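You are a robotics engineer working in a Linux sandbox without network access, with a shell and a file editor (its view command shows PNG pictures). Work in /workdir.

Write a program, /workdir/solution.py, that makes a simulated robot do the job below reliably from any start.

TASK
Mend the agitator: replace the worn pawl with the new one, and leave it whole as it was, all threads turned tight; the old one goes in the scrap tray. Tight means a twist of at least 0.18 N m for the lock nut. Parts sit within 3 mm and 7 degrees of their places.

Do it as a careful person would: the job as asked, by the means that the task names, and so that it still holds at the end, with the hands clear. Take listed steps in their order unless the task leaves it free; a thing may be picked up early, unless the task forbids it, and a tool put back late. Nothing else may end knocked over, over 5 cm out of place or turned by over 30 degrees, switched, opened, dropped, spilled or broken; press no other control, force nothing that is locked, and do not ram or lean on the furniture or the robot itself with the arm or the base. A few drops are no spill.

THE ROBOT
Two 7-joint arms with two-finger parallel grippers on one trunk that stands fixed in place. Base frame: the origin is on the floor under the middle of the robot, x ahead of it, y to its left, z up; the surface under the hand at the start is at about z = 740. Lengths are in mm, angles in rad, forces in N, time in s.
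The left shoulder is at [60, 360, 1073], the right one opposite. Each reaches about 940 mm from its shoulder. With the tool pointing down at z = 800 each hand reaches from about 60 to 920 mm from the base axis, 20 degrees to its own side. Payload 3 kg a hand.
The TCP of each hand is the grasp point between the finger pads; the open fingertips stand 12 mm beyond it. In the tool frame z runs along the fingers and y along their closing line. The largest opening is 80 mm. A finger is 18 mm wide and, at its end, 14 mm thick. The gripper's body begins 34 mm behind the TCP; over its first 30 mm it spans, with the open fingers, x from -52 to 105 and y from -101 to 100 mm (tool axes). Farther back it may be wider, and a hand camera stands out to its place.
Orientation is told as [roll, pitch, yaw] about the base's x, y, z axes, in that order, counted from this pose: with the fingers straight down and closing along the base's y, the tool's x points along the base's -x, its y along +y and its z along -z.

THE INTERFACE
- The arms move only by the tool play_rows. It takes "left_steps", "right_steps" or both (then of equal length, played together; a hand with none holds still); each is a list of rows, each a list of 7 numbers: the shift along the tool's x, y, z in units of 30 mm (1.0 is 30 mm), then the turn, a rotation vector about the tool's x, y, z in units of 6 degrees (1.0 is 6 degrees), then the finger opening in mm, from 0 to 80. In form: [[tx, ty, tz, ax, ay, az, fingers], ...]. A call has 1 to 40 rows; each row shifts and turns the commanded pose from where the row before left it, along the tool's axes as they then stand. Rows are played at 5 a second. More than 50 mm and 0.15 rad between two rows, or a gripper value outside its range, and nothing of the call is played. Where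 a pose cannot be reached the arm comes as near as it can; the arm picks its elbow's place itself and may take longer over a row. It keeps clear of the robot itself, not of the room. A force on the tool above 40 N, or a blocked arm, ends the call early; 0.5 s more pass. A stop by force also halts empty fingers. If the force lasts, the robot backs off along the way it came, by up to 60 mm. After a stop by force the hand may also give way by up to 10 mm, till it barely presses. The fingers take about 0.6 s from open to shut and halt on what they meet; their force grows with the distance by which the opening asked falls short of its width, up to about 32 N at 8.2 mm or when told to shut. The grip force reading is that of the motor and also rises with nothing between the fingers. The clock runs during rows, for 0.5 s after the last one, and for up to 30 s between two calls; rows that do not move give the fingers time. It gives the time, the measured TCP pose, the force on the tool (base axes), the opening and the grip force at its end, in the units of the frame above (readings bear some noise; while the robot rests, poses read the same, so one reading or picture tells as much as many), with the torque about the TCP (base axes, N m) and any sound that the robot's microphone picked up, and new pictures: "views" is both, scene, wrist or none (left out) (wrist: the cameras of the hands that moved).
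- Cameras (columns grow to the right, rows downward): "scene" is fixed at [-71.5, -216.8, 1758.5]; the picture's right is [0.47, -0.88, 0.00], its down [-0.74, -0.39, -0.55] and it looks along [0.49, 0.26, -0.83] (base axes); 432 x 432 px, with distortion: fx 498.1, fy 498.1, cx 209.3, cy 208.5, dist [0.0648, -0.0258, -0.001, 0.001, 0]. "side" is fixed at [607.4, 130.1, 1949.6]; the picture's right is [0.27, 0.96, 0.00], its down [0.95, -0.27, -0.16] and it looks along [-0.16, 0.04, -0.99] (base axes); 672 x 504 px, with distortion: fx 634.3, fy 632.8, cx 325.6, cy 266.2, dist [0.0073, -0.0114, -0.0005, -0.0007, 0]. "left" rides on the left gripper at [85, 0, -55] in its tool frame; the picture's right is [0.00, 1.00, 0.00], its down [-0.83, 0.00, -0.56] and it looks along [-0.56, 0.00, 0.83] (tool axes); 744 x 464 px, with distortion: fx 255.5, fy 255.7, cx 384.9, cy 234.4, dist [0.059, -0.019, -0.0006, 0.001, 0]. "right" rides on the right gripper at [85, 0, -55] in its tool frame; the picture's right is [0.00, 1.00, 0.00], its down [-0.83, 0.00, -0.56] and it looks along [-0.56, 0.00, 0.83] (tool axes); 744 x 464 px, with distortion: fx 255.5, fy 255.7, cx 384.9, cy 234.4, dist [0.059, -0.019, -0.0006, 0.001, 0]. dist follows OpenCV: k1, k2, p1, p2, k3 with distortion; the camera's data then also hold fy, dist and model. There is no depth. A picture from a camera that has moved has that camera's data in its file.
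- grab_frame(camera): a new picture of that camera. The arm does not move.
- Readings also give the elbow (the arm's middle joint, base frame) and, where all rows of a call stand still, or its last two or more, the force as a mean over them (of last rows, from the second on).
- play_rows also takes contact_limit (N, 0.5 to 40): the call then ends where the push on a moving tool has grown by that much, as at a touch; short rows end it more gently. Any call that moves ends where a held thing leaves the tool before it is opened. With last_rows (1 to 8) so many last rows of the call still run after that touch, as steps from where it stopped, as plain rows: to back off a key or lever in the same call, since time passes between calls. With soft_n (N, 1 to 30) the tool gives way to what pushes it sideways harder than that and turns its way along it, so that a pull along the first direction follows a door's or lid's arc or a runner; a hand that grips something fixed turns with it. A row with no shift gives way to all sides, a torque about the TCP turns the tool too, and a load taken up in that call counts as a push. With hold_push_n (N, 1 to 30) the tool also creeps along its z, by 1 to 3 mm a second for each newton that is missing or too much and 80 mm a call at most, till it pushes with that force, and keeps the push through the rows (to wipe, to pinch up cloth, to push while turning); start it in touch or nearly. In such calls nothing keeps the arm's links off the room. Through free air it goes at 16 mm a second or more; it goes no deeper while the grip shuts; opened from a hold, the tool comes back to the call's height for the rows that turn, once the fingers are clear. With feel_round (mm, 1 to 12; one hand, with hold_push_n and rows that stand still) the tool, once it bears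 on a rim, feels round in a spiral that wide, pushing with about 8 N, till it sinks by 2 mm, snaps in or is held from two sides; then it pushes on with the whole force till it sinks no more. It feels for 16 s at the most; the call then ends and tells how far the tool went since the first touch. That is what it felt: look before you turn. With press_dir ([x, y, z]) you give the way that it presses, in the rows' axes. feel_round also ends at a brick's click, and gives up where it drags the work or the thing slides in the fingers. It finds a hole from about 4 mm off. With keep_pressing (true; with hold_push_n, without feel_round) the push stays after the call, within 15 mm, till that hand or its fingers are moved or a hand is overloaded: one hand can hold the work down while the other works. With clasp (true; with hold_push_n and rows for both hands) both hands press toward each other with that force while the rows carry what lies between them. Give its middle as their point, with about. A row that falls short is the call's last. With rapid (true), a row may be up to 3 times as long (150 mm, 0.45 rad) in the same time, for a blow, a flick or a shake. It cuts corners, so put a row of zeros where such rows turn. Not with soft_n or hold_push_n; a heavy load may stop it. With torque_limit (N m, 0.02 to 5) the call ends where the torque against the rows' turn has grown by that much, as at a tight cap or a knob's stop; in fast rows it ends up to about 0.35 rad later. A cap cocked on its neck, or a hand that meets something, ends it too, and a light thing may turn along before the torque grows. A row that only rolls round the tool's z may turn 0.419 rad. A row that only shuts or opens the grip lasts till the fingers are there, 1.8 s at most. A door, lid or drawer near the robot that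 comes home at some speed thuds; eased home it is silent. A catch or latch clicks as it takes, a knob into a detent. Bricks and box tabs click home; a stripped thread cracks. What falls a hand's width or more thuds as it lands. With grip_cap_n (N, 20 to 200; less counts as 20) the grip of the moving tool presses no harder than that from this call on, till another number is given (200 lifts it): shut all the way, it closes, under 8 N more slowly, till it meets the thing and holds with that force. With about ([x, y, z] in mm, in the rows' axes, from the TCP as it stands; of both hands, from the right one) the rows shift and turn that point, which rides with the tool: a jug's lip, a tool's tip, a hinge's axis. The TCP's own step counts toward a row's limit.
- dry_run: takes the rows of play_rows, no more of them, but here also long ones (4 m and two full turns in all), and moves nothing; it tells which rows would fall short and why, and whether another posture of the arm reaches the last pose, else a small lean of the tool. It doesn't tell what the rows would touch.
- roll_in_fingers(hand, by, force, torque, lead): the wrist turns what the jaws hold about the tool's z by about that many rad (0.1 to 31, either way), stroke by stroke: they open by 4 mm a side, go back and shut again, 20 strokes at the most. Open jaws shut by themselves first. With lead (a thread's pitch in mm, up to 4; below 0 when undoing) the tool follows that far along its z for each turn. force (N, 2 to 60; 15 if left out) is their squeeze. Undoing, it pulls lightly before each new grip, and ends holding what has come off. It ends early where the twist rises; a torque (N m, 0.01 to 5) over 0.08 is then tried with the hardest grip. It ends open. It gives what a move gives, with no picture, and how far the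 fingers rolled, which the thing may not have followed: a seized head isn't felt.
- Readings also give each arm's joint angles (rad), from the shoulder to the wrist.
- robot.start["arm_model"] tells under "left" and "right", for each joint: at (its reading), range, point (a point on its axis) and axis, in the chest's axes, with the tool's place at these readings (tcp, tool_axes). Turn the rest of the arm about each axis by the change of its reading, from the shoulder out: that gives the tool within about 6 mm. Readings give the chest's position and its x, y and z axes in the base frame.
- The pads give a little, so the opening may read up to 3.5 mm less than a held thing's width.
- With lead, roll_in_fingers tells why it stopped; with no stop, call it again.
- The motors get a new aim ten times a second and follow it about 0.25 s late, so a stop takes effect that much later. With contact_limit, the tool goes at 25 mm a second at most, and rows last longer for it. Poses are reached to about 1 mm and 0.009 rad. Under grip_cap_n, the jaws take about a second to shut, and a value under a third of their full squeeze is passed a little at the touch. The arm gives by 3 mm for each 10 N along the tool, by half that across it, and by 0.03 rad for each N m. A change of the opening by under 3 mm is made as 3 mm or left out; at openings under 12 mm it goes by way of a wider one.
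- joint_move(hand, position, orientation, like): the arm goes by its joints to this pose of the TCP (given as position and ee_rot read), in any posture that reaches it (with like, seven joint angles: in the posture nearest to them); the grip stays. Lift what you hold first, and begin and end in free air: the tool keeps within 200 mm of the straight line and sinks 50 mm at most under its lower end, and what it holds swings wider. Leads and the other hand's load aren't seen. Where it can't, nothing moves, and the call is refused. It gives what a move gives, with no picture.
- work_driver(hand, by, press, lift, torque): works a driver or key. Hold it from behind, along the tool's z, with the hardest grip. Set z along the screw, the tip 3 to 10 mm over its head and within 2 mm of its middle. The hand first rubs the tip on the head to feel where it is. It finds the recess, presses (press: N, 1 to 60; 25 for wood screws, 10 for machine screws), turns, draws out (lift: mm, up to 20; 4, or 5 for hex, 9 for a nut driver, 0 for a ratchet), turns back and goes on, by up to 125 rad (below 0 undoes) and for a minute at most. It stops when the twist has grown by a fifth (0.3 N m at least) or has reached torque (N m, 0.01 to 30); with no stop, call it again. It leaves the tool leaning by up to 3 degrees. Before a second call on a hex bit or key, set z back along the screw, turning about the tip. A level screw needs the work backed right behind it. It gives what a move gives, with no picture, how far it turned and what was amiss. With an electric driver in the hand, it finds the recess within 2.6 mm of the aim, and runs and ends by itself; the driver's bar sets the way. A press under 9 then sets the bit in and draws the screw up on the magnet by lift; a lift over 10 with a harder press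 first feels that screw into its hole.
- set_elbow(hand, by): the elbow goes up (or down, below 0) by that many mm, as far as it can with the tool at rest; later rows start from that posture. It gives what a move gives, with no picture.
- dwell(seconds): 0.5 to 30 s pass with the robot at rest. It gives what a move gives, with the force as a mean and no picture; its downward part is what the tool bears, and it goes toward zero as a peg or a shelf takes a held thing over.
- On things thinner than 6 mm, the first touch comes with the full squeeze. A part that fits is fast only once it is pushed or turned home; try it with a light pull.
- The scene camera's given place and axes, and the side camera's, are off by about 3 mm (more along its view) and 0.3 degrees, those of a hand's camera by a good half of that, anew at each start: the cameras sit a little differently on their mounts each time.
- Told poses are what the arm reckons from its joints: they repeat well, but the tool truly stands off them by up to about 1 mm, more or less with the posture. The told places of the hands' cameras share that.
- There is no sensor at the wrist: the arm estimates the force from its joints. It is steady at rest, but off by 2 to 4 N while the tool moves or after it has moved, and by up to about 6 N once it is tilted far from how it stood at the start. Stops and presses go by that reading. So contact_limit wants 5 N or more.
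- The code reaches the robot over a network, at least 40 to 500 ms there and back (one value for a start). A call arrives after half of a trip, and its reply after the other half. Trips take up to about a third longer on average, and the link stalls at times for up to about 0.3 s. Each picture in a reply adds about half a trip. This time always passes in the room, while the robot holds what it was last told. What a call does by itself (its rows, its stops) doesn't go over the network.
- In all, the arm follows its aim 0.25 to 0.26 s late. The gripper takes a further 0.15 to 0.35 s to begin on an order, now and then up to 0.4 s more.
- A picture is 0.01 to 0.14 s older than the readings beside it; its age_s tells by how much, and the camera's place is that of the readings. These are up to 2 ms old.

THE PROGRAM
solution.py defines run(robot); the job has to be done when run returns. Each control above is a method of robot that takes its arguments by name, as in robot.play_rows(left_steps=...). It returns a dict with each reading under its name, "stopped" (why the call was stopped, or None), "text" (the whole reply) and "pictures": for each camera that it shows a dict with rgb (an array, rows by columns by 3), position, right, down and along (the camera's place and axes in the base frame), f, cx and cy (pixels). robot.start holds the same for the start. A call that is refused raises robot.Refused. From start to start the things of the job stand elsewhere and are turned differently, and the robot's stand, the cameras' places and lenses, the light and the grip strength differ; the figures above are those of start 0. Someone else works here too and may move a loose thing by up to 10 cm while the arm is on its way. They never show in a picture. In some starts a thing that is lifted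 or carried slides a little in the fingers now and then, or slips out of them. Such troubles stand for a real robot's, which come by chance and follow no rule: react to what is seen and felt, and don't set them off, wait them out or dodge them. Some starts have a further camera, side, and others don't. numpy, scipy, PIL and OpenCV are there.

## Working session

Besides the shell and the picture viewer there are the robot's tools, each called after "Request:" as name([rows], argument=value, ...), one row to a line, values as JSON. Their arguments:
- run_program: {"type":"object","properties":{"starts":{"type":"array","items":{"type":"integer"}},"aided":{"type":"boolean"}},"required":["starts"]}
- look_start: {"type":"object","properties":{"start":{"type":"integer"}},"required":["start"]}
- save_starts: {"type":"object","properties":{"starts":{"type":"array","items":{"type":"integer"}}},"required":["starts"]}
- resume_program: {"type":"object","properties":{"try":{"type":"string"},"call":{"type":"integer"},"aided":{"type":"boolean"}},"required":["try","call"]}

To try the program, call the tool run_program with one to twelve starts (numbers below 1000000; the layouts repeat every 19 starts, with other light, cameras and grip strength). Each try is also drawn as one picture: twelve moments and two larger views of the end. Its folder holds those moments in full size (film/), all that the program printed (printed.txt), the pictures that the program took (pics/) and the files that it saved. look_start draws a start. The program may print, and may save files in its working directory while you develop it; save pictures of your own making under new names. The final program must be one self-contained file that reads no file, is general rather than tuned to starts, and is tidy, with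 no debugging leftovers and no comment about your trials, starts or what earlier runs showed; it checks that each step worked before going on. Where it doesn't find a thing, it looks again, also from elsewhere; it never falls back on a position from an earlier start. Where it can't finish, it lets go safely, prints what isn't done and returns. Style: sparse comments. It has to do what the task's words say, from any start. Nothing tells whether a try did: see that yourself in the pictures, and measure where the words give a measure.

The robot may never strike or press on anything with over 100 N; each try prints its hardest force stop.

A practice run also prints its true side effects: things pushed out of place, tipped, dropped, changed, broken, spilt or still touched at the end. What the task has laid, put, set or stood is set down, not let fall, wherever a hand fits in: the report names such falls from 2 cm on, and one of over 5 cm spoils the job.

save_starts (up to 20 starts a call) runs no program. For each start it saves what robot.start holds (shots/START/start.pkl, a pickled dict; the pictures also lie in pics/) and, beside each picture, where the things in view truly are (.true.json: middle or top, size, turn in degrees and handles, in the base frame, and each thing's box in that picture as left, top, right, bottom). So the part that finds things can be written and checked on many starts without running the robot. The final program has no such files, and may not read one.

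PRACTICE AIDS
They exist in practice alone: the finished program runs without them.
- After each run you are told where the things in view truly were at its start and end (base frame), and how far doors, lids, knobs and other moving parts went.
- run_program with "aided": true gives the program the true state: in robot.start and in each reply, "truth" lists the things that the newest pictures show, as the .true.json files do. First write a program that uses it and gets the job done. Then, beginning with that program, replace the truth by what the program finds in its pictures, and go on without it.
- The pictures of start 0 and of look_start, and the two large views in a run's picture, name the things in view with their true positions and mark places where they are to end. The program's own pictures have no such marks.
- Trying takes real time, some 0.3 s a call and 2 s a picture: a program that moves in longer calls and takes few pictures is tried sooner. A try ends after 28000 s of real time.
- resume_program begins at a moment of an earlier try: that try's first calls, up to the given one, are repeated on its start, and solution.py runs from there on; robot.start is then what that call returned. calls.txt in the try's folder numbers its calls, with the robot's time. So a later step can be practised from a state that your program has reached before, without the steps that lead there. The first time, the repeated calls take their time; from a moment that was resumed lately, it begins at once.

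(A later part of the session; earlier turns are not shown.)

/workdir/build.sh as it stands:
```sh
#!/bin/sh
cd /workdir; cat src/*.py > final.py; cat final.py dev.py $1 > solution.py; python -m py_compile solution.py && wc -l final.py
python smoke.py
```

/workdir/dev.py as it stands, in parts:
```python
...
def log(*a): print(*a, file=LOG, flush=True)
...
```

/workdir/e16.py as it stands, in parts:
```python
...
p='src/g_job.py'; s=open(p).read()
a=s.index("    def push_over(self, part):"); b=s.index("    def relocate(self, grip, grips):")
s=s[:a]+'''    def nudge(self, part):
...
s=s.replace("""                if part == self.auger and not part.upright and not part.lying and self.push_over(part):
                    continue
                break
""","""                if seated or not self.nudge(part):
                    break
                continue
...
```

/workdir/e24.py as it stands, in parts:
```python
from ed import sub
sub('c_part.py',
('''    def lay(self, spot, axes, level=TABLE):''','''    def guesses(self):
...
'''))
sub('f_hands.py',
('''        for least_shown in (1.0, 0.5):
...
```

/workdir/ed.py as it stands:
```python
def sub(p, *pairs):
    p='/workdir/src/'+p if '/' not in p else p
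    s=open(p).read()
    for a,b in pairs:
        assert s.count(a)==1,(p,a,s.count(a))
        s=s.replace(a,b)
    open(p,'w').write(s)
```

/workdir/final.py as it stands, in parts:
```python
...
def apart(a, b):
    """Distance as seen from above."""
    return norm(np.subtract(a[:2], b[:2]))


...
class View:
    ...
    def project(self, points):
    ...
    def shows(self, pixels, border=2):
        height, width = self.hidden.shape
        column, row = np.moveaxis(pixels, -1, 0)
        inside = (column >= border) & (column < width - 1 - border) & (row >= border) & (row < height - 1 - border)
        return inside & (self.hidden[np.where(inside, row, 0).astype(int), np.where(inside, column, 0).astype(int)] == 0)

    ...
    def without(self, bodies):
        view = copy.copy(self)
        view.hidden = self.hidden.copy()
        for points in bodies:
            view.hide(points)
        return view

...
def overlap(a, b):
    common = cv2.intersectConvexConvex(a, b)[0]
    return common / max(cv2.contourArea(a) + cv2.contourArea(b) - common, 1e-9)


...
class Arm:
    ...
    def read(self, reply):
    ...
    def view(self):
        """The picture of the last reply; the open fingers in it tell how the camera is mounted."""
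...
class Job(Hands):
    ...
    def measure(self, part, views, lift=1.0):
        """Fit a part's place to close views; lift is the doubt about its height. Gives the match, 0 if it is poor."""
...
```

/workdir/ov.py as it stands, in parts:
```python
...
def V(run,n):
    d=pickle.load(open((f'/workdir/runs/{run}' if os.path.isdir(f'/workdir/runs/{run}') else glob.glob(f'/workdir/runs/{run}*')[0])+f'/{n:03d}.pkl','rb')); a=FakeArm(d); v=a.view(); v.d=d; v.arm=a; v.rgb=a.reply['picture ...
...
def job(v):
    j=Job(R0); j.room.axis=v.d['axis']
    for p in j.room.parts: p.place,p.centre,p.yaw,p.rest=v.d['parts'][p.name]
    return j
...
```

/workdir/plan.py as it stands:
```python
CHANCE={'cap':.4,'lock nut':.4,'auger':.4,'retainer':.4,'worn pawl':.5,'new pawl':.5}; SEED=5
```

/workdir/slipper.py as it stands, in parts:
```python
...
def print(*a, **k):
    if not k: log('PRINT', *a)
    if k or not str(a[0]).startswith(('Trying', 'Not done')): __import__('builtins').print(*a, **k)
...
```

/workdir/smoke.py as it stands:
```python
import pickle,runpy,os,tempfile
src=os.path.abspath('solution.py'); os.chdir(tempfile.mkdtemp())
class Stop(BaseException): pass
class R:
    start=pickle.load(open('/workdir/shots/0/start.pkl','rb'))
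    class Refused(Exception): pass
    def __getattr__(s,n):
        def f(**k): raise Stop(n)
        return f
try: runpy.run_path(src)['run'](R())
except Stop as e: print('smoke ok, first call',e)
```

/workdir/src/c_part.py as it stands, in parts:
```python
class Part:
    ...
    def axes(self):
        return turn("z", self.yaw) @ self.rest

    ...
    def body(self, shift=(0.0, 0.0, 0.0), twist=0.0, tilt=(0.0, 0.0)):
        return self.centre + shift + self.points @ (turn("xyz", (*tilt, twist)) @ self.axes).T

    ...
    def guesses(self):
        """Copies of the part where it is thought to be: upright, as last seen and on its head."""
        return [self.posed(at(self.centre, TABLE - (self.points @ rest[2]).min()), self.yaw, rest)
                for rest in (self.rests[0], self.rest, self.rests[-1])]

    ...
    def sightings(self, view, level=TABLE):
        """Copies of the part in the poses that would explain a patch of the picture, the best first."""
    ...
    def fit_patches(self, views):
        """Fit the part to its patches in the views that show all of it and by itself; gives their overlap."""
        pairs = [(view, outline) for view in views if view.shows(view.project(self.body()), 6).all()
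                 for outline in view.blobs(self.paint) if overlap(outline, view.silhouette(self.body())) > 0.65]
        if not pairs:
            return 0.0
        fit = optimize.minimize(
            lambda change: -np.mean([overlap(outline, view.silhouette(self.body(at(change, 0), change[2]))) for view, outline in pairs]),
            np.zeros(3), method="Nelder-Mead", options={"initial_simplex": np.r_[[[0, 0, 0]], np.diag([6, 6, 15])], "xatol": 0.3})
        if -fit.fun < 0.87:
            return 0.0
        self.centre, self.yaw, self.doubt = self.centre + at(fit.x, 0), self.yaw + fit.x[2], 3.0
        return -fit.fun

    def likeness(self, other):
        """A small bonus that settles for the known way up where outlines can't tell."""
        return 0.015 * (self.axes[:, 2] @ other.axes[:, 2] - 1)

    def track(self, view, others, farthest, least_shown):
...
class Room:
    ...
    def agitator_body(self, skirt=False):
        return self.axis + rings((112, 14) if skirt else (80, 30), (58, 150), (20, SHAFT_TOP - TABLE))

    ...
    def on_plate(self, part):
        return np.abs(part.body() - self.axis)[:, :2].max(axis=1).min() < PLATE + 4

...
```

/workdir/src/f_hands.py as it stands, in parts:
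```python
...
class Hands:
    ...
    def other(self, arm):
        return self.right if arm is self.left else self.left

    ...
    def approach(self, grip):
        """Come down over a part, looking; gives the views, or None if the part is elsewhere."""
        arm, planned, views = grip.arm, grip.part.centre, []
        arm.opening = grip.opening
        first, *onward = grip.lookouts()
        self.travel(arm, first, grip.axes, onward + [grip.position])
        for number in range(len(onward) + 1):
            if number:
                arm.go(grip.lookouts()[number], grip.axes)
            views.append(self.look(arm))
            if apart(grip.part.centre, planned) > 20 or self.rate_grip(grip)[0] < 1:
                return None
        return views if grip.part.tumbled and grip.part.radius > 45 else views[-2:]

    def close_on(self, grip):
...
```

View /workdir/v/a.png

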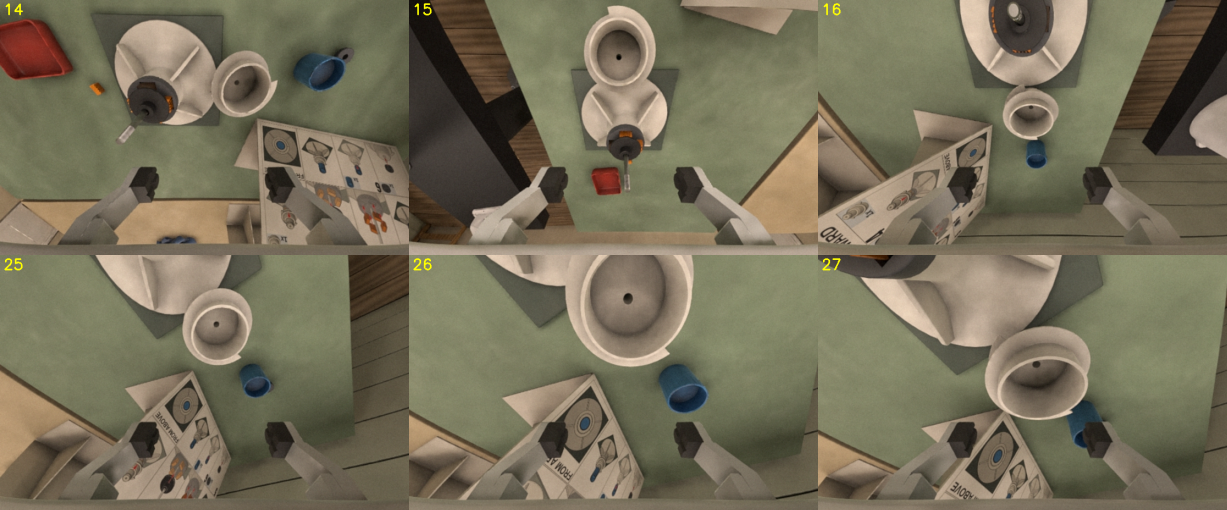

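```bash
cd /workdir && cat > e25.py <<'EOF'
from ed import sub
sub('c_part.py',
('''        """Fit the part to its patches in the views that show all of it and by itself; gives their overlap."""
        pairs = [(view, outline) for view in views if view.shows(view.project(self.body()), 6).all()
''','''        """Fit the part to its patches in the views that show most of it and by itself; gives their overlap."""
        shares = [view.shows(view.project(self.body()), 6).mean() for view in views]
        pairs = [(view, outline) for view, share in zip(views, shares) if share >= max(0.75, *shares)
'''))
sub('f_hands.py',
('''        return views if grip.part.tumbled and grip.part.radius > 45 else views[-2:]
''','''        if grip.part.tumbled and grip.part.paint == "white":
            return [view.without([self.room.agitator_body(skirt=True)]) for view in views]
        return views[-2:]
'''))
EOF
cp final.py final_prev.py; python e25.py && ./build.sh "slipper.py plan.py" && cat > t.py <<'EOF'
from ov import *
import re
cases=[]
for f in sorted(glob.glob('runs/03[3-8]*/log.txt')):
    for l in open(f):
        m=re.match(r'\* examine (\w+) tumbled \w+ pic (\d+) auger .* ERR \[(.*?)\]',l)
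        if m: cases.append((f.split('/')[1],int(m[2]),m[1],np.array(m[3].split(),float)))
for run,n,ok,err in cases:
    vs=[V(run,k) for k in (n-2,n-1,n)]; j=job(vs[2]); p=j.auger; p.tumbled=True; p.place='table'; t=vs[-1].d['truth']['agitator auger']
    if apart(p.centre,t[0])>40: continue
    vs=[v.without([j.room.agitator_body(True)]) for v in vs]
    near=([s for s in p.sightings(v) if apart(s.centre,p.centre)<25] for v in vs)
    trials=next(filter(None,near),p.guesses() if j.room.on_plate(p) else [])
    out=sorted([(round(j.measure(s,vs,4)+p.likeness(s),2),round(s.tilt),(s.centre-t[0]).round().tolist()) for s in trials],reverse=True)
    print(run[:3]+run[9:],n,ok,'r',round(apart(t[0],j.room.axis)),'t',t[2],[(float(a),b,c) for a,b,c in out[:2]])
EOF
python t.py
```

```text
1759 final.py
smoke ok, first call joint_move
03379 44 True r 523 t 0 [(0.89, 120, [2.0, 8.0, -1.0]), (0.89, 0, [-1.0, -0.0, 0.0])]
03596 27 False r 1 t 0 [(0.0, 0, [0.0, 0.0, -97.0]), (0.0, 0, [0.0, 0.0, -97.0])]
0361 30 False r 173 t 180 [(0.0, 180, [21.0, -6.0, 0.0]), (-0.03, 41, [13.0, 0.0, 16.0])]
0361 36 False r 173 t 180 [(0.93, 180, [-0.0, -3.0, 0.0]), (-0.01, 120, [11.0, 9.0, -1.0])]
0361 50 False r 173 t 180 [(0.91, 41, [8.0, -0.0, 16.0]), (0.9, 180, [1.0, 3.0, 0.0])]
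0361 64 False r 173 t 180 [(-0.0, 41, [8.0, -2.0, 16.0])]
0361 93 False r 173 t 180 []
0361 110 False r 173 t 180 [(0.93, 180, [-1.0, -3.0, 0.0]), (-0.01, 120, [11.0, 9.0, -1.0])]
0361 116 False r 173 t 180 [(0.94, 180, [1.0, 2.0, 0.0]), (0.88, 41, [8.0, -2.0, 16.0])]
0361 130 False r 173 t 180 [(0.92, 41, [8.0, -0.0, 16.0]), (0.91, 180, [1.0, 3.0, 0.0])]
0361 144 False r 173 t 180 [(0.91, 41, [8.0, -0.0, 16.0]), (0.9, 180, [1.0, 3.0, 0.0])]
0361 173 False r 173 t 180 []
03611 67 False r 341 t 0 [(0.92, 41, [-19.0, -5.0, 16.0]), (0.88, 120, [-0.0, -9.0, -1.0])]
03611 70 True r 341 t 0 [(0.91, 0, [1.0, -2.0, 0.0]), (0.88, 41, [-7.0, -16.0, 16.0])]
03613 71 True r 190 t 123 [(0.94, 120, [2.0, -2.0, 1.0]), (-0.01, 180, [4.0, -1.0, 2.0])]
03613 75 True r 228 t 123 [(0.95, 120, [1.0, -1.0, 1.0]), (-0.01, 180, [3.0, 1.0, 2.0])]
03613 79 True r 279 t 121 [(0.95, 120, [1.0, -0.0, 1.0]), (-0.01, 180, [3.0, 2.0, 2.0])]
03613 83 True r 341 t 120 [(0.95, 120, [2.0, -0.0, 1.0]), (-0.01, 180, [3.0, 3.0, 2.0])]
03613 89 True r 326 t 120 [(0.92, 120, [1.0, 0.0, 1.0]), (0.9, 41, [-11.0, 12.0, 18.0])]
03613 95 True r 334 t 120 [(0.95, 120, [1.0, -0.0, 1.0]), (0.88, 41, [-12.0, 9.0, 18.0])]
03613 101 True r 349 t 121 [(0.95, 120, [0.0, 1.0, 1.0]), (0.86, 41, [-8.0, 10.0, 18.0])]
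03613 105 False r 394 t 0 [(0.89, 0, [-1.0, -2.0, 0.0]), (0.88, 41, [-13.0, -7.0, 16.0])]
03613 108 True r 394 t 0 [(0.9, 0, [1.0, -3.0, 0.0]), (0.88, 120, [-3.0, 2.0, -1.0])]
03618 17 True r 296 t 122 [(0.92, 120, [-1.0, -1.0, -0.0]), (0.87, 41, [3.0, -13.0, 17.0])]
03618 40 False r 319 t 0 [(0.88, 41, [-15.0, 10.0, 16.0]), (-0.03, 180, [-6.0, 5.0, 0.0])]
03618 43 True r 319 t 0 [(0.9, 120, [8.0, -1.0, -1.0]), (0.87, 41, [-4.0, -17.0, 16.0])]
03618 49 True r 319 t 0 [(0.91, 0, [-2.0, -0.0, 0.0]), (0.89, 41, [-20.0, 1.0, 16.0])]
0371 39 False r 523 t 120 [(0.0, 120, [5.0, -10.0, 1.0]), (-0.02, 41, [-8.0, 1.0, 18.0])]
0371 43 True r 523 t 120 [(0.96, 120, [3.0, -1.0, 1.0]), (0.86, 41, [2.0, -6.0, 18.0])]
037104 59 False r 143 t 114 [(-0.0, 120, [4.0, 4.0, -4.0]), (-0.01, 180, [-1.0, 9.0, -3.0])]
037104 73 False r 143 t 114 [(-0.0, 120, [4.0, 4.0, -4.0]), (-0.01, 180, [-0.0, 8.0, -3.0])]
037104 102 False r 143 t 114 [(-0.0, 120, [4.0, 4.0, -4.0]), (-0.01, 180, [-1.0, 8.0, -3.0])]
037104 135 False r 143 t 114 [(-0.0, 120, [4.0, 4.0, -4.0]), (-0.01, 180, [-1.0, 8.0, -3.0])]
037108 74 False r 258 t 0 [(0.9, 41, [-14.0, -13.0, 16.0]), (0.88, 120, [1.0, -9.0, -1.0])]
037108 77 True r 258 t 0 [(0.91, 0, [1.0, -3.0, 0.0]), (0.88, 41, [2.0, -18.0, 16.0])]
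03711 66 False r 369 t 0 [(0.92, 41, [-17.0, -9.0, 16.0]), (0.89, 120, [-1.0, 7.0, -1.0])]
03711 69 True r 369 t 0 [(0.91, 0, [1.0, -2.0, 0.0]), (0.88, 41, [-7.0, -16.0, 16.0])]
038104 33 True r 160 t 121 [(0.94, 120, [-0.0, -1.0, 1.0]), (0.86, 41, [5.0, -10.0, 18.0])]
038104 37 True r 227 t 121 [(0.93, 120, [-0.0, -1.0, 1.0]), (0.87, 41, [11.0, -13.0, 18.0])]
038104 41 True r 287 t 118 [(0.96, 120, [1.0, -1.0, 2.0]), (0.87, 41, [12.0, -0.0, 19.0])]
038109 38 True r 254 t 0 [(0.9, 120, [3.0, -7.0, -1.0]), (0.88, 0, [-1.0, 0.0, 0.0])]
038109 44 False r 403 t 117 [(0.0, 120, [0.0, 0.0, 3.0]), (-0.01, 180, [-2.0, -2.0, 4.0])]
038109 48 True r 403 t 117 [(0.93, 120, [-1.0, -1.0, 3.0]), (0.89, 41, [-1.0, -19.0, 20.0])]
0383 27 False r 145 t 170 [(-0.0, 41, [9.0, 3.0, 13.0]), (-0.03, 180, [1.0, 6.0, -3.0])]
0383 41 False r 154 t 169 [(0.91, 41, [11.0, 3.0, 12.0]), (0.88, 180, [2.0, 8.0, -4.0])]
0383 55 False r 154 t 169 [(0.9, 41, [8.0, 4.0, 12.0]), (0.88, 180, [1.0, 9.0, -4.0])]
0383 131 False r 154 t 169 [(0.9, 41, [8.0, 4.0, 12.0]), (0.88, 180, [1.0, 9.0, -4.0])]
0383 145 False r 154 t 169 [(0.9, 41, [9.0, 5.0, 12.0]), (0.87, 180, [1.0, 9.0, -4.0])]
0389 17 True r 192 t 119 [(0.95, 120, [-2.0, -1.0, 1.0]), (0.86, 41, [-4.0, 3.0, 18.0])]
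```

```bash
cd /workdir && cat runs/03*/log.txt | grep 'truth agitator auger' | awk '{z=$6+0; if (z<830) print $NF}' | sort -n | uniq -c | tr '\n' ';'; echo; grep -H 'examine True.*auger' runs/03*/log.txt | sed 's/runs.//; s/.log.txt//' | awk '{for(i=1;i<=NF;i++){if($i=="tilt")a=$(i+1); if($i=="ttilt")b=$(i+1)} if ((a-b)^2>225) print $1,$7,a,b}'; grep -c . runs/037_start108/log.txt; sed -n '554,640p' runs/037_start108/log.txt | grep '^\*' | cut -c1-160 | head
```

```text
    102 0;     10 1;      1 2;      2 114;      1 117;      1 118;      1 119;      4 120;      4 121;      1 122;      2 123;      1 169;      1 170;      1 180;
036_start18:* 43 41 0
786
* track auger table [726.2 487.4 802.3] yaw 230 tilt 41 ERR [-13.8 -17.6  16.3] -47 ttilt 0
* search DONE True ['auger'] t=854.8 (0.1cpu)
* track auger table [725.3 498.1 802.3] yaw 210 tilt 41 ERR [-14.7  -6.9  16.3] -67 ttilt 0
* track auger table [741.3 505.6 786. ] yaw 210 tilt 0 ERR [1.3 0.6 0. ] -67 ttilt 0
* examine False tumbled True pic 74 auger table [741.3 505.6 786. ] yaw 210 tilt 0 ERR [1.3 0.6 0. ] -67 ttilt 0 (0.2cpu)
* measure pics [75, 76, 77] match 1.00 auger table [734.1 504.5 784.7] yaw 139 tilt 120 ERR [-5.9 -0.5 -1.3] -138 ttilt 0 (0.0cpu)
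* measure pics [75, 76, 77] match 1.00 auger table [742.1 487.  802.3] yaw 273 tilt 41 ERR [  2.1 -18.   16.3] -4 ttilt 0 (0.0cpu)
* measure pics [75, 76, 77] match 1.00 auger table [741.2 502.5 786. ] yaw 212 tilt 0 ERR [ 1.2 -2.5  0. ] -65 ttilt 0 (0.0cpu)
* measure pics [75, 76, 77] match 1.00 auger table [741.8 498.2 786. ] yaw 210 tilt 180 ERR [ 1.8 -6.8  0. ] -67 ttilt 0 (0.0cpu)
* examine True tumbled False pic 77 auger table [741.2 502.5 786. ] yaw 212 tilt 0 ERR [ 1.2 -2.5  0. ] -65 ttilt 0 (0.6cpu)
```

```bash
cd /workdir && cat > e26.py <<'EOF'
from ed import sub
sub('c_part.py',
('''        """A small bonus that settles for the known way up where outlines can't tell."""
        return 0.015 * (self.axes[:, 2] @ other.axes[:, 2] - 1)
''','''        """A small bonus that settles for the known way up, and for lying low, where outlines can't tell."""
        return 0.015 * (self.axes[:, 2] @ other.axes[:, 2] - 1) + 0.002 * self.round_body * (self.half_height - other.half_height)
'''))
EOF
python e26.py && ./build.sh && python t.py | awk '{print $1,$2,$7,$8,$9}' | tr -d '[(,' | awk '{if (($3-$5)^2>225) print}'
```

```text
1759 final.py
smoke ok, first call joint_move
03379 44 0 0.89 120
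0361 64 180 -0.04 41
0361 93 180 ] 
0361 173 180 ] 
03611 67 0 0.92 41
03618 40 0 0.88 41
03618 43 0 0.9 120
037108 74 0 0.91 120
03711 66 0 0.92 120
038109 38 0 0.9 120
```

Request:
run_program(starts=[110,111,112,113,114,115,116,117,118,119,120,121], aided=true)

```text
start 110: the program ran to its end; ended at 1010 s after 366 calls; force stops 0; side effects: none; picture: runs/039_start110/film.png
truly, at the start (base frame, mm): new pawl middle [580.0, -94.0, 748.0], turned -115.0 degrees; agitator auger middle [660.0, 210.0, 883.0], turned -90.0 degrees; softener cap middle [660.0, 210.0, 952.0], turned -90.0 degrees; scrap tray top [678.0, -56.0, 744.0], turned -81.0 degrees; agitator base middle [660.0, 210.0, 847.0], turned -90.0 degrees; scrap tray middle [678.0, -56.0, 754.0], turned -81.0 degrees
truly, at the end (base frame, mm): new pawl middle [634.0, 210.0, 858.0], turned 179.0 degrees; agitator auger middle [660.0, 210.0, 883.0], turned -90.0 degrees; softener cap middle [660.0, 210.0, 952.0], turned -91.0 degrees; worn pawl middle [677.0, -57.0, 752.0], turned -180.0 degrees; scrap tray top [679.0, -56.0, 744.0], turned -81.0 degrees
Trying again: the new pawl slipped out of the fingers.
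The agitator is mended.

start 111: the program ran to its end; ended at 784 s after 298 calls; force stops 0; side effects: none; picture: runs/039_start111/film.png
truly, at the start (base frame, mm): new pawl middle [423.0, -5.0, 748.0], turned 131.0 degrees; agitator auger middle [510.0, 160.0, 883.0], turned -90.0 degrees; softener cap middle [510.0, 160.0, 952.0], turned -90.0 degrees; scrap tray top [479.0, -151.0, 744.0], turned -11.0 degrees; leaflet middle [743.0, 586.0, 873.0], turned -108.0 degrees
truly, at the end (base frame, mm): new pawl middle [484.0, 160.0, 858.0], turned 179.0 degrees; agitator auger middle [510.0, 161.0, 883.0], turned -90.0 degrees; softener cap middle [510.0, 160.0, 952.0], turned -90.0 degrees; worn pawl middle [478.0, -152.0, 752.0], turned -100.0 degrees; scrap tray top [479.0, -151.0, 744.0], turned -11.0 degrees
The agitator is mended.

start 112: the program ran to its end; ended at 773 s after 292 calls; force stops 0; side effects: none; picture: runs/039_start112/film.png
truly, at the start (base frame, mm): new pawl middle [338.0, -19.0, 748.0], turned -95.0 degrees; agitator auger middle [510.0, 160.0, 883.0], turned -90.0 degrees; softener cap middle [510.0, 160.0, 952.0], turned -90.0 degrees; scrap tray top [515.0, -64.0, 744.0], turned -170.0 degrees; agitator base middle [510.0, 160.0, 847.0], turned -90.0 degrees; scrap tray middle [515.0, -64.0, 754.0], turned -170.0 degrees
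truly, at the end (base frame, mm): new pawl middle [484.0, 160.0, 858.0], turned 179.0 degrees; agitator auger middle [510.0, 161.0, 883.0], turned -83.0 degrees; softener cap middle [510.0, 160.0, 952.0], turned -90.0 degrees; worn pawl middle [515.0, -68.0, 752.0], turned -80.0 degrees; scrap tray top [515.0, -64.0, 744.0], turned -170.0 degrees
The agitator is mended.

start 113: the program ran to its end; ended at 961 s after 375 calls; force stops 0; side effects: none; picture: runs/039_start113/film.png
truly, at the start (base frame, mm): new pawl middle [603.0, -135.0, 748.0], turned -130.0 degrees; agitator auger middle [660.0, 110.0, 883.0], turned -90.0 degrees; softener cap middle [660.0, 110.0, 952.0], turned -90.0 degrees; scrap tray top [772.0, -157.0, 744.0], turned -64.0 degrees
truly, at the end (base frame, mm): new pawl middle [634.0, 111.0, 858.0], turned -180.0 degrees; agitator auger middle [660.0, 110.0, 883.0], turned -94.0 degrees; softener cap middle [660.0, 110.0, 952.0], turned -89.0 degrees; worn pawl middle [771.0, -159.0, 752.0], turned -160.0 degrees; scrap tray top [772.0, -157.0, 744.0], turned -64.0 degrees
Trying again: the cap slipped out of the fingers.
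The agitator is mended.

start 114: the program ran to its end; ended at 803 s after 272 calls; force stops 0; side effects: none; picture: runs/039_start114/film.png
truly, at the start (base frame, mm): new pawl middle [352.0, -161.0, 748.0], turned -77.0 degrees; agitator auger middle [460.0, 110.0, 883.0], turned -90.0 degrees; softener cap middle [460.0, 110.0, 952.0], turned -90.0 degrees; scrap tray top [649.0, -118.0, 744.0], turned -112.0 degrees; agitator base middle [460.0, 110.0, 847.0], turned -90.0 degrees; scrap tray middle [649.0, -118.0, 754.0], turned -112.0 degrees; leaflet middle [740.0, 348.0, 873.0], turned -98.0 degrees
truly, at the end (base frame, mm): new pawl middle [434.0, 110.0, 858.0], turned 180.0 degrees; agitator auger middle [460.0, 111.0, 883.0], turned -90.0 degrees; softener cap middle [460.0, 110.0, 952.0], turned -90.0 degrees; worn pawl middle [647.0, -118.0, 752.0], turned 160.0 degrees; scrap tray top [649.0, -118.0, 744.0], turned -112.0 degrees
The agitator is mended.

start 115: the program ran to its end; ended at 762 s after 286 calls; force stops 0; side effects: none; picture: runs/039_start115/film.png
truly, at the start (base frame, mm): new pawl middle [565.0, -59.0, 748.0], turned 7.0 degrees; agitator auger middle [660.0, 160.0, 883.0], turned -90.0 degrees; softener cap middle [660.0, 160.0, 952.0], turned -90.0 degrees; scrap tray top [861.0, -110.0, 744.0], turned -67.0 degrees
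truly, at the end (base frame, mm): new pawl middle [634.0, 160.0, 858.0], turned 180.0 degrees; agitator auger middle [660.0, 160.0, 883.0], turned -90.0 degrees; softener cap middle [660.0, 160.0, 952.0], turned -90.0 degrees; worn pawl middle [858.0, -110.0, 752.0], turned -160.0 degrees; scrap tray top [862.0, -110.0, 744.0], turned -67.0 degrees
The agitator is mended.

start 116: the program ran to its end; ended at 805 s after 261 calls; force stops 0; side effects: none; picture: runs/039_start116/film.png
truly, at the start (base frame, mm): new pawl middle [460.0, 172.0, 748.0], turned -27.0 degrees; agitator auger middle [660.0, 260.0, 883.0], turned -90.0 degrees; softener cap middle [660.0, 260.0, 952.0], turned -90.0 degrees; scrap tray top [684.0, 23.0, 744.0], turned -17.0 degrees
truly, at the end (base frame, mm): new pawl middle [634.0, 260.0, 858.0], turned -180.0 degrees; agitator auger middle [661.0, 261.0, 883.0], turned -89.0 degrees; softener cap middle [660.0, 260.0, 952.0], turned -90.0 degrees; worn pawl middle [684.0, 22.0, 752.0], turned -120.0 degrees; scrap tray top [684.0, 23.0, 744.0], turned -17.0 degrees
The agitator is mended.

start 117: the program ran to its end; ended at 780 s after 288 calls; force stops 0; side effects: none; picture: runs/039_start117/film.png
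truly, at the start (base frame, mm): new pawl middle [575.0, 0.0, 748.0], turned 112.0 degrees; agitator auger middle [560.0, 160.0, 883.0], turned -90.0 degrees; softener cap middle [560.0, 160.0, 952.0], turned -90.0 degrees; scrap tray top [503.0, -96.0, 744.0], turned -84.0 degrees
truly, at the end (base frame, mm): new pawl middle [534.0, 160.0, 858.0], turned 180.0 degrees; agitator auger middle [559.0, 161.0, 883.0], turned -90.0 degrees; softener cap middle [560.0, 160.0, 952.0], turned -91.0 degrees; worn pawl middle [501.0, -97.0, 752.0], turned 180.0 degrees; scrap tray top [503.0, -96.0, 744.0], turned -84.0 degrees
The agitator is mended.

start 118: the program ran to its end; ended at 757 s after 288 calls; force stops 0; side effects: none; picture: runs/039_start118/film.png
truly, at the start (base frame, mm): new pawl middle [427.0, -99.0, 748.0], turned 122.0 degrees; agitator auger middle [610.0, 210.0, 883.0], turned -90.0 degrees; softener cap middle [610.0, 210.0, 952.0], turned -90.0 degrees; scrap tray top [677.0, -43.0, 744.0], turned 119.0 degrees; agitator base middle [610.0, 210.0, 847.0], turned -90.0 degrees
truly, at the end (base frame, mm): new pawl middle [584.0, 210.0, 858.0], turned 180.0 degrees; agitator auger middle [610.0, 211.0, 883.0], turned -90.0 degrees; softener cap middle [610.0, 210.0, 952.0], turned -90.0 degrees; worn pawl middle [675.0, -48.0, 752.0], turned -160.0 degrees; scrap tray top [677.0, -43.0, 744.0], turned 119.0 degrees
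The agitator is mended.

start 119: the program ran to its end; ended at 772 s after 298 calls; force stops 0; side effects: none; picture: runs/039_start119/film.png
truly, at the start (base frame, mm): new pawl middle [448.0, -94.0, 748.0], turned -163.0 degrees; agitator auger middle [610.0, 210.0, 883.0], turned -90.0 degrees; softener cap middle [610.0, 210.0, 952.0], turned -90.0 degrees; scrap tray top [632.0, -97.0, 744.0], turned 65.0 degrees; scrap tray middle [632.0, -97.0, 754.0], turned 65.0 degrees; agitator base middle [610.0, 210.0, 847.0], turned -90.0 degrees
truly, at the end (base frame, mm): new pawl middle [583.0, 210.0, 858.0], turned -180.0 degrees; agitator auger middle [611.0, 210.0, 883.0], turned -90.0 degrees; softener cap middle [610.0, 210.0, 952.0], turned -90.0 degrees; worn pawl middle [629.0, -97.0, 752.0], turned 160.0 degrees; scrap tray top [632.0, -97.0, 744.0], turned 65.0 degrees
The agitator is mended.

start 120: the program ran to its end; ended at 753 s after 266 calls; force stops 0; side effects: none; picture: runs/039_start120/film.png
truly, at the start (base frame, mm): new pawl middle [580.0, 107.0, 748.0], turned -48.0 degrees; agitator auger middle [610.0, 260.0, 883.0], turned -90.0 degrees; softener cap middle [610.0, 260.0, 952.0], turned -90.0 degrees; scrap tray top [590.0, -94.0, 744.0], turned -2.0 degrees; scrap tray middle [590.0, -94.0, 754.0], turned -2.0 degrees
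truly, at the end (base frame, mm): new pawl middle [583.0, 260.0, 858.0], turned 180.0 degrees; agitator auger middle [610.0, 261.0, 883.0], turned -90.0 degrees; softener cap middle [610.0, 260.0, 952.0], turned -90.0 degrees; worn pawl middle [589.0, -97.0, 752.0], turned -100.0 degrees; scrap tray top [590.0, -93.0, 744.0], turned -2.0 degrees
The agitator is mended.

start 121: the program ran to its end; ended at 800 s after 311 calls; force stops 0; side effects: none; picture: runs/039_start121/film.png
truly, at the start (base frame, mm): new pawl middle [593.0, -22.0, 748.0], turned -7.0 degrees; agitator auger middle [660.0, 310.0, 883.0], turned -90.0 degrees; softener cap middle [660.0, 310.0, 952.0], turned -90.0 degrees; scrap tray top [727.0, 94.0, 744.0], turned -60.0 degrees; agitator base middle [660.0, 310.0, 847.0], turned -90.0 degrees
truly, at the end (base frame, mm): new pawl middle [633.0, 310.0, 858.0], turned -179.0 degrees; agitator auger middle [660.0, 311.0, 883.0], turned -90.0 degrees; softener cap middle [660.0, 310.0, 952.0], turned -90.0 degrees; worn pawl middle [725.0, 92.0, 752.0], turned -160.0 degrees; scrap tray top [728.0, 94.0, 744.0], turned -60.0 degrees
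The agitator is mended.
```

```bash
cd /workdir && grep -h 'roll' runs/039_start112/log.txt | sed 's/ q\[[^]]*\]//' | cut -c1-330 | tail -4; grep -n 'truth agitator auger\|DONE.*auger\|DONE.*nut' runs/039_start112/log.txt | cut -c1-110; for d in runs/039*; do echo -n "${d#runs/039_start} "; grep 'truth lock nut' $d/log.txt | tail -1 | cut -d' ' -f10- | tr '\n' ' ';  grep 'truth pawl retainer' $d/log.txt | tail -1 | cut -d' ' -f10-; done
```

```text
  #44 248s l roll [509.8 160.8 953.8] y71 l-0 w29.2 F[ 1.3 -1.7 -0.7] {'by': -20, 'force': 30, 'lead': -1.25} fingers rolled: -12.566 | strokes: 5 | stopped: it has come off its thread and is still held
  #248 617s l roll [509.5 160.5 946.4] y149 l0 w45.4 F[0.5 1.4 0.8] {'by': 25, 'force': 20, 'lead': 1.25, 'torque': 0.3} fingers rolled: 19.373 | strokes: 7
  #249 682s l roll [510.1 160.4 943.6] y149 l0 w45.2 F[1.6 1.8 2.2] {'by': 25, 'force': 20, 'lead': 1.25, 'torque': 0.3} fingers rolled: 15.708 | strokes: 6
  #250 719s l roll [509.9 160.6 943.4] y-45 l-0 w45.2 F[-0.2 -1.8  1. ] {'by': 25, 'force': 20, 'lead': 1.25, 'torque': 0.3} fingers rolled: 3.211 | strokes: 4 | stopped: the twist at the wrist rose to the torque asked for
2:      truth agitator auger [510.0, 160.0, 883.0] -90.0 0
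85:* take_off DONE  ['lock nut'] t=263.8 (1.1cpu)
104:      truth agitator auger [449.0, 629.0, 822.0] -87.0 0
111:* take_off DONE  ['auger'] t=294.5 (0.6cpu)
119:      truth agitator auger [450.0, 629.0, 786.0] -87.0 0
317:      truth agitator auger [510.0, 161.0, 883.0] -83.0 0
322:* put_back DONE  ['auger'] t=525.2 (0.5cpu)
356:      truth agitator auger [509.0, 161.0, 883.0] -83.0 0
363:* put_back DONE  ['lock nut'] t=724.7 (0.8cpu)
401:      truth agitator auger [510.0, 161.0, 883.0] -83.0 0
110 [660.0, 210.0, 937.0] -26.0 0 [660.0, 209.0, 877.0] -105.0 0
111 [510.0, 160.0, 937.0] 44.0 0 [510.0, 159.0, 877.0] -90.0 0
112 [510.0, 160.0, 937.0] -80.0 0 [510.0, 159.0, 877.0] -97.0 0
113 [660.0, 110.0, 937.0] -43.0 0 [661.0, 110.0, 877.0] 148.0 0
114 [460.0, 110.0, 937.0] -85.0 0 [460.0, 109.0, 877.0] -89.0 0
115 [660.0, 160.0, 937.0] -32.0 0 [660.0, 160.0, 877.0] -91.0 0
116 [660.0, 260.0, 937.0] -33.0 0 [660.0, 260.0, 877.0] -90.0 0
117 [560.0, 160.0, 937.0] -78.0 0 [560.0, 159.0, 877.0] -82.0 0
118 [610.0, 210.0, 937.0] -40.0 0 [610.0, 210.0, 877.0] -90.0 0
119 [610.0, 210.0, 937.0] -127.0 0 [610.0, 209.0, 877.0] -90.0 0
120 [610.0, 260.0, 937.0] -47.0 0 [610.0, 259.0, 877.0] -95.0 0
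121 [660.0, 310.0, 937.0] -23.0 0 [660.0, 310.0, 877.0] -90.0 0
```

```bash
cd /workdir && for k in 'agitator auger' 'softener cap' 'pawl retainer'; do echo -n "$k: "; for d in runs/03[3459]*; do grep "truth $k" $d/log.txt | tail -1 | awk '{printf "%d ", $(NF-1)+90}'; done; echo; done; sed -n '86,104p' runs/039_start112/log.txt | sed 's/ q\[[^]]*\]//' | cut -c1-150; echo ...; sed -n '292,317p' runs/039_start112/log.txt | sed 's/ q\[[^]]*\]//' | cut -c1-150
```

```text
agitator auger: 2 0 0 -75 3 -1 1 -1 0 1 0 -12 1 0 0 1 0 -2 0 0 1 -1 0 3 0 0 1 -2 0 0 18 0 0 2 2 0 0 0 7 -4 0 0 1 0 0 0 0 0 
softener cap: 14 75 0 0 15 75 0 1 0 0 0 120 0 265 1 0 -1 0 0 -1 0 0 0 -1 0 0 0 0 0 0 0 0 0 0 0 0 -1 0 0 1 0 0 0 -1 0 0 0 0 
pawl retainer: -1 0 17 -28 -16 0 -30 244 -60 0 5 0 0 0 -1 0 30 0 -16 0 0 0 0 -3 -6 0 0 0 -2 116 0 0 -1 0 0 -6 -15 0 -7 238 1 -1 0 8 0 0 -5 0 
  #55 265s l play [508.6 509.6 805.3] y-30 l0 w80.1 F[1.7 0.  0.7]  
  #56 269s l play [576.  160.3 978.4] y-0 l0 w80.1 F[ 2.4 -0.4  0.2]  
  #57 270s l play [577.  160.  978.4] y-0 l0 w80.1 F[ 1.7 -1.6 -0.6] {'views': 'wrist'} 
      truth lock nut [510.0, 510.0, 748.0] -121.0 0
    pic 12 
  #58 271s l play [509.4 160.6 961. ] y-0 l-0 w80.1 F[ 1.6 -0.8  0.9]  
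  #59 272s l play [509.4 160.5 960.6] y-0 l0 w80.1 F[2.6 0.  1. ] {'views': 'wrist'} 
    pic 13 
* measure pics [12, 13] match 0.60 auger seat [510.3 161.1 882.5] yaw 0 tilt 0 ERR [ 0.3  1.1 -0.5] 90 ttilt 0 (0.0cpu)
* inspect True left yaw 0 lean 0 auger seat [509.8 160.9 883. ] yaw 0 tilt 0 ERR [-0.2  0.9  0. ] 90 ttilt 0 (0.2cpu)
  #60 273s l play [510.1 160.6 930.9] y-0 l0 w80.1 F[ 0.5  1.  -2. ]  
  #61 274s l play [509.4 160.5 923.1] y-0 l0 w80.1 F[ 2.8 -0.8  1.2] {'contact_limit': 6} 
  #62 276s l play [509.5 160.4 923.2] y-0 l0 w55.6 F[ 2.3 -0.3  1.5]  
* close_on True [-0.3  0.  40.2] (0.0cpu)
  #63 279s l play [509.3 160.9 943. ] y-0 l0 w55.6 F[ 1.3  0.  -0.9]  
  #64 282s l play [ 509.1  161.2 1059.7] y-0 l0 w55.6 F[ 1.2  1.6 -2.6]  
  #66 287s l play [448.9 629.5 864.9] y0 l0 w55.4 F[ 1.9  1.3 -0.4]  
  #67 288s l play [448.8 629.1 864.6] y0 l0 w55.4 F[ 2.   0.5 -1.2] {'views': 'wrist'} 
      truth agitator auger [449.0, 629.0, 822.0] -87.0 0
...
  #207 492s l play [473.5 628.9 961.6] y0 l0 w79.9 F[1.4 1.  0.5]  
  #208 493s l play [473.5 629.  961.4] y0 l0 w79.9 F[2.4 0.8 0.7] {'views': 'wrist'} 
    pic 34 
  #209 494s l play [517.1 629.1 882.2] y0 l0 w79.9 F[ 2.5 -1.4  1.1]  
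  #210 495s l play [517.1 629.2 881.8] y0 l-0 w79.9 F[ 2.6 -0.6 -0.2] {'views': 'wrist'} 
    pic 35 
  #211 497s l play [449.6 628.9 864.1] y0 l-0 w79.9 F[0.3 0.5 0.9]  
  #212 497s l play [449.8 628.8 864.1] y0 l-0 w79.9 F[0.3 0.5 0.9] {'views': 'wrist'} 
    pic 36 
* measure pics [35, 36] match 1.00 auger table [449.5 629.3 785.8] yaw 0 tilt 0 ERR [-0.5  0.3 -0.2] 87 ttilt 0 (0.0cpu)
* inspect True left yaw 0 lean 0 auger table [449.5 629.3 785.8] yaw 0 tilt 0 ERR [-0.5  0.3 -0.2] 87 ttilt 0 (0.3cpu)
  #213 499s l play [449.7 629.2 833.3] y0 l-0 w79.9 F[0.9 0.8 1.5]  
  #214 500s l play [449.2 629.2 825.9] y0 l-0 w79.9 F[0.7 0.  1.1] {'contact_limit': 6} 
  #215 502s l play [449.3 629.1 825.9] y-0 l-0 w55.6 F[0.9 0.2 0.1]  
* close_on True [-0.1  0.  40.1] (0.0cpu)
  #217 503s l play [449.6 629.1 855.9] y-0 l0 w55.6 F[ 1.1 -1.8 -1.3]  
  #218 507s l play [ 509.9  159.6 1060.1] y0 l-0 w55.3 F[1.8 0.5 0.8]  
  #219 508s l play [ 509.8  159.7 1056.9] y0 l-0 w55.3 F[ 2.4 -0.3 -1.7]  
  #220 509s l play [ 509.4  160.6 1052.7] y0 l-0 w55.3 F[0.5 1.1 1.6]  
  #221 518s l play [508.8 161.1 933. ] y0 l-0 w55.3 F[ 1.5 -0.4  1. ] {'contact_limit': 6} 
  #222 519s l play [509.6 161.  923.6] y0 l-0 w55.3 F[-0.6  1.4  0.7] {'contact_limit': 6} stopped in row 5 (left hand): the force on the tool changed
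* insert DONE True [] t=519.4 (0.1cpu)
  #223 521s l play [509.6 161.  923.6] y0 l-0 w80.1 F[-0.8  1.2  0.2]  
  #224 522s l play [509.3 161.1 960.8] y0 l0 w80.1 F[-1.1  1.7  1.4]  
  #225 523s l play [509.3 161.1 960.6] y0 l0 w80.1 F[-1.4  2.3  2.4] {'views': 'wrist'} 
      truth agitator auger [510.0, 161.0, 883.0] -83.0 0
```

View /workdir/runs/039_start112/film.png

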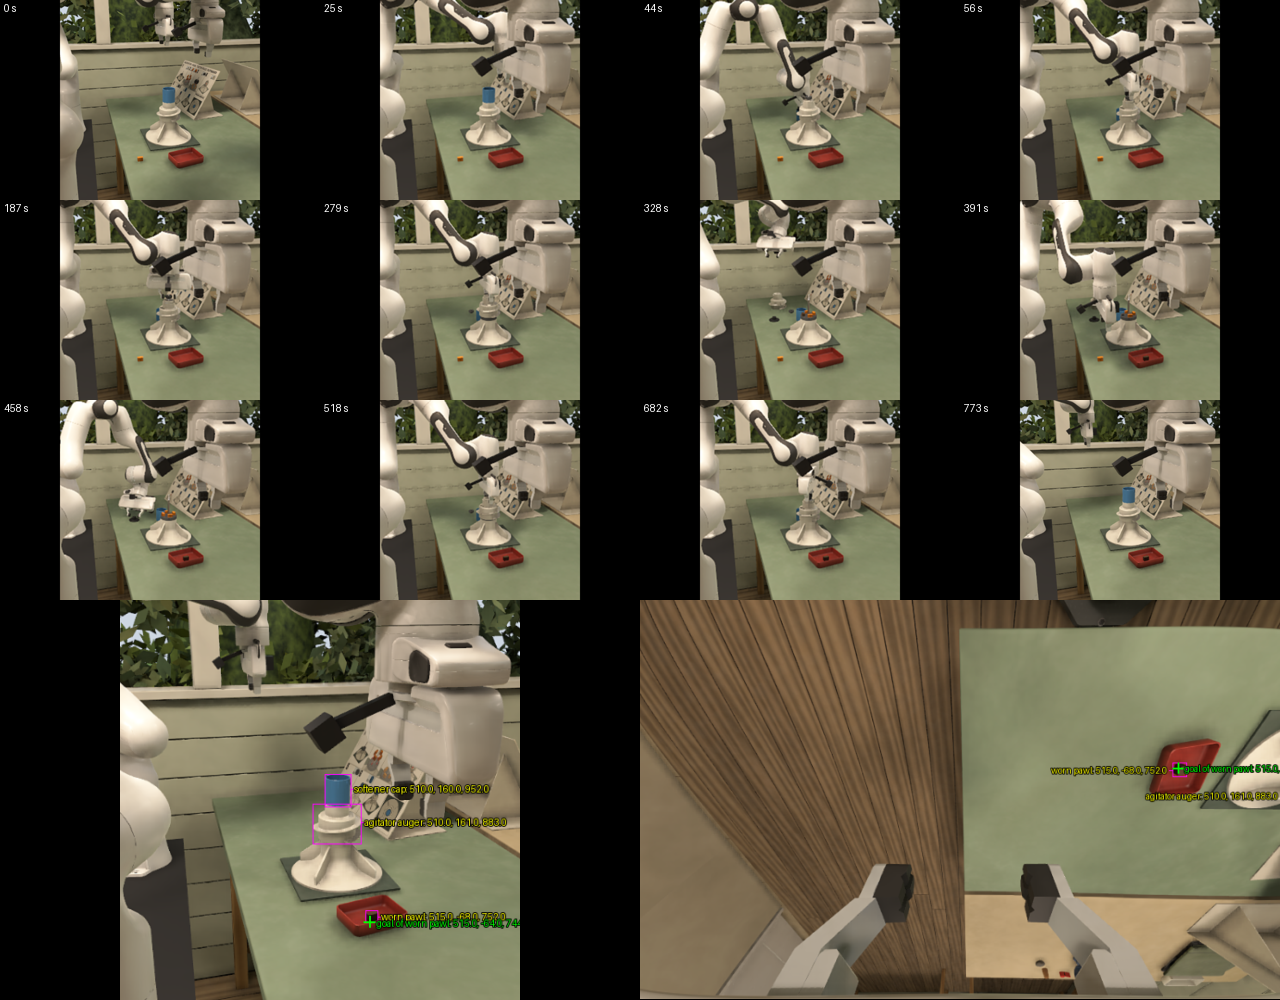

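```bash
cd /workdir && for f in src/*.py; do awk -v f=$(basename $f) 'length>120 {print f":"FNR": "$0}' $f; done; python - <<'EOF'
import ast,re,collections
src=open('final.py').read(); t=ast.parse(src)
names=set()
for n in ast.walk(t):
    if isinstance(n,(ast.FunctionDef,ast.ClassDef)): names.add(n.name)
    if isinstance(n,(ast.Import,ast.ImportFrom)): names|={(a.asname or a.name) for a in n.names}
    if isinstance(n,ast.Name) and isinstance(n.ctx,ast.Store): names.add(n.id)
    if isinstance(n,ast.Attribute) and isinstance(n.ctx,ast.Store): names.add(n.attr)
loads=collections.Counter()
for n in ast.walk(t):
    if isinstance(n,ast.Name) and isinstance(n.ctx,ast.Load): loads[n.id]+=1
    if isinstance(n,ast.Attribute) and isinstance(n.ctx,ast.Load): loads[n.attr]+=1
print('unused',[n for n in names if not loads[n]])
for f in ast.walk(t):
    if isinstance(f,ast.FunctionDef):
        st={n.id for n in ast.walk(f) if isinstance(n,ast.Name) and isinstance(n.ctx,ast.Store)}|{a.arg for a in f.args.args}
        ld={n.id for n in ast.walk(f) if isinstance(n,ast.Name) and isinstance(n.ctx,ast.Load)}
        u=st-ld-{'_'}
        if u: print(f.name,u)
EOF
```

```text
b_view.py:64:         return inside & (self.hidden[np.where(inside, row, 0).astype(int), np.where(inside, column, 0).astype(int)] == 0)
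b_view.py:169:                 gap = steps[3 + peak] + (0.25 * (after - before) / np.maximum(2 * top - before - after, 1e-6)).clip(-0.5, 0.5)
c_part.py:94:                 if middle is None or not 0.3 < cv2.contourArea(view.silhouette(middle + points)) / cv2.contourArea(outline) < 3:
c_part.py:102:                         trials.append((overlap(outline, view.silhouette(trial.centre + turned)) + self.likeness(trial), trial))
c_part.py:114:             lambda change: -np.mean([overlap(outline, view.silhouette(self.body(at(change, 0), change[2]))) for view, outline in pairs]),
c_part.py:115:             np.zeros(3), method="Nelder-Mead", options={"initial_simplex": np.r_[[[0, 0, 0]], np.diag([6, 6, 15])], "xatol": 0.3})
c_part.py:123:         return 0.015 * (self.axes[:, 2] @ other.axes[:, 2] - 1) + 0.002 * self.round_body * (self.half_height - other.half_height)
c_part.py:149:         self.place, self.centre, self.yaw, self.rest, self.doubt = "table", other.centre, other.yaw, other.rest, other.doubt
c_part.py:176:         return [part for part in self.parts if part.place in ("seat", "table") and part.centre is not None and part not in skip]
c_part.py:213:         columns = [(part.centre, part.radius, part.top[2]) for part in self.standing(skip) if agitator or part.place != "seat"]
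c_part.py:232:         gap = np.min([plate] + [self.distances(other.centre) - other.radius for other in self.standing([part])], axis=0) - part.radius
e_arm.py:63:             inner = [self.load_offset + self.load.points[::2] * [share, share, 1] @ self.load_axes.T for share in (1, 0.5, 0)]
e_arm.py:93:         return [(here + share * (there - here), turn("z", share * yaw) @ here_axes @ Rotation.from_rotvec(share * tilt).as_matrix())
f_hands.py:196:         stands = sorted(((axis + [x, y, 0], yaw) for x, y, yaw in SEARCH_STANDS), key=lambda stand: apart(stand[0], last))
f_hands.py:207:                 part.track(view.without([self.room.agitator_body(skirt)]), self.room.standing([part]), 1600, least_shown)
g_job.py:19:         self.cap = Part("cap", "blue", rings((28.6, 30.3), (27.8, -30.3)), 211.3, perch=2, neck=(13.5, 58), waist=(0, 57))
g_job.py:20:         self.nut = Part("lock nut", "black", rings((15.2, 8), (15.2, -2), (7, -8)), 197, perch=8, neck=(6, 30), waist=(3, 30))
g_job.py:75:         yield from (View(picture) for name, picture in self.robot.start["pictures"].items() if name in ("scene", "side"))
g_job.py:176:         poses = [auger.posed(self.room.axis + 28 * heading(yaw) + 189 * UP, yaw, auger.rests[2]) for yaw in range(0, 360, 2)]
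g_job.py:179:             hole, rim = (view.sample("dark", view.project([pose.centre + rings((radius, 46)) @ pose.axes.T for pose in poses]))
g_job.py:189:         part.place, part.centre, part.yaw, part.rest = "seat", part.seat.centre + height * UP, part.seat.yaw, part.rests[0]
g_job.py:199:         return part.place == "lost" or part.place == "table" and not part.examined and (part.tumbled or part == self.new)
g_job.py:216:                 Grip(arm, part, liked_yaw + yaw, lean, 0, depth, abs(lean) / 40 + abs(yaw) / 400, spare=80, overhead=True)
g_job.py:275:         inside, ring, outside = (view.sample("light", view.project(middles + rings((radius, 0)))) for radius in (4, 6, 8))
g_job.py:296:                 for yaw in range(-180, 180, 15) for overhead, cost in ([(False, 0)] if lean else [(True, 0), (False, 0.8)])
g_job.py:329:         if not (self.measure(part, views, lift) or part.examined and (part.tumbled or self.measure(part, views[:1], 0.1))):
g_job.py:349:                 grip = wanted or self.best_grip(self.righting_grips(part)) or self.best_grip(self.plain_grips(part, self.arms))
g_job.py:373:             if (other != part and other.place == "table" and apart(other.centre, part.centre) < other.radius + part.radius + 45
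g_job.py:381:         """Push a part that no grip fits toward free space, toppling it if it stands on its head; False if there is no room."""
g_job.py:462:             orange, brown = (ndimage.uniform_filter1d(view.sample(paint, pixels), 45, mode="wrap") for paint in ("orange", "brown"))
g_job.py:495:                  if self.can_stand(arm, self.tray.centre, hand_pose(yaw, lean), TRAY_FLOOR, [self.tray], 10, least_ease))
unused ['run', '__eq__', '_']
follow {'self'}
hold {'self'}
standing_pose {'self'}
note_seated {'self'}
miss {'self'}
in_tray {'self'}
pocket_grip {'self'}
plain_grips {'self'}
press_cap {'self'}
screw_on {'self'}
```

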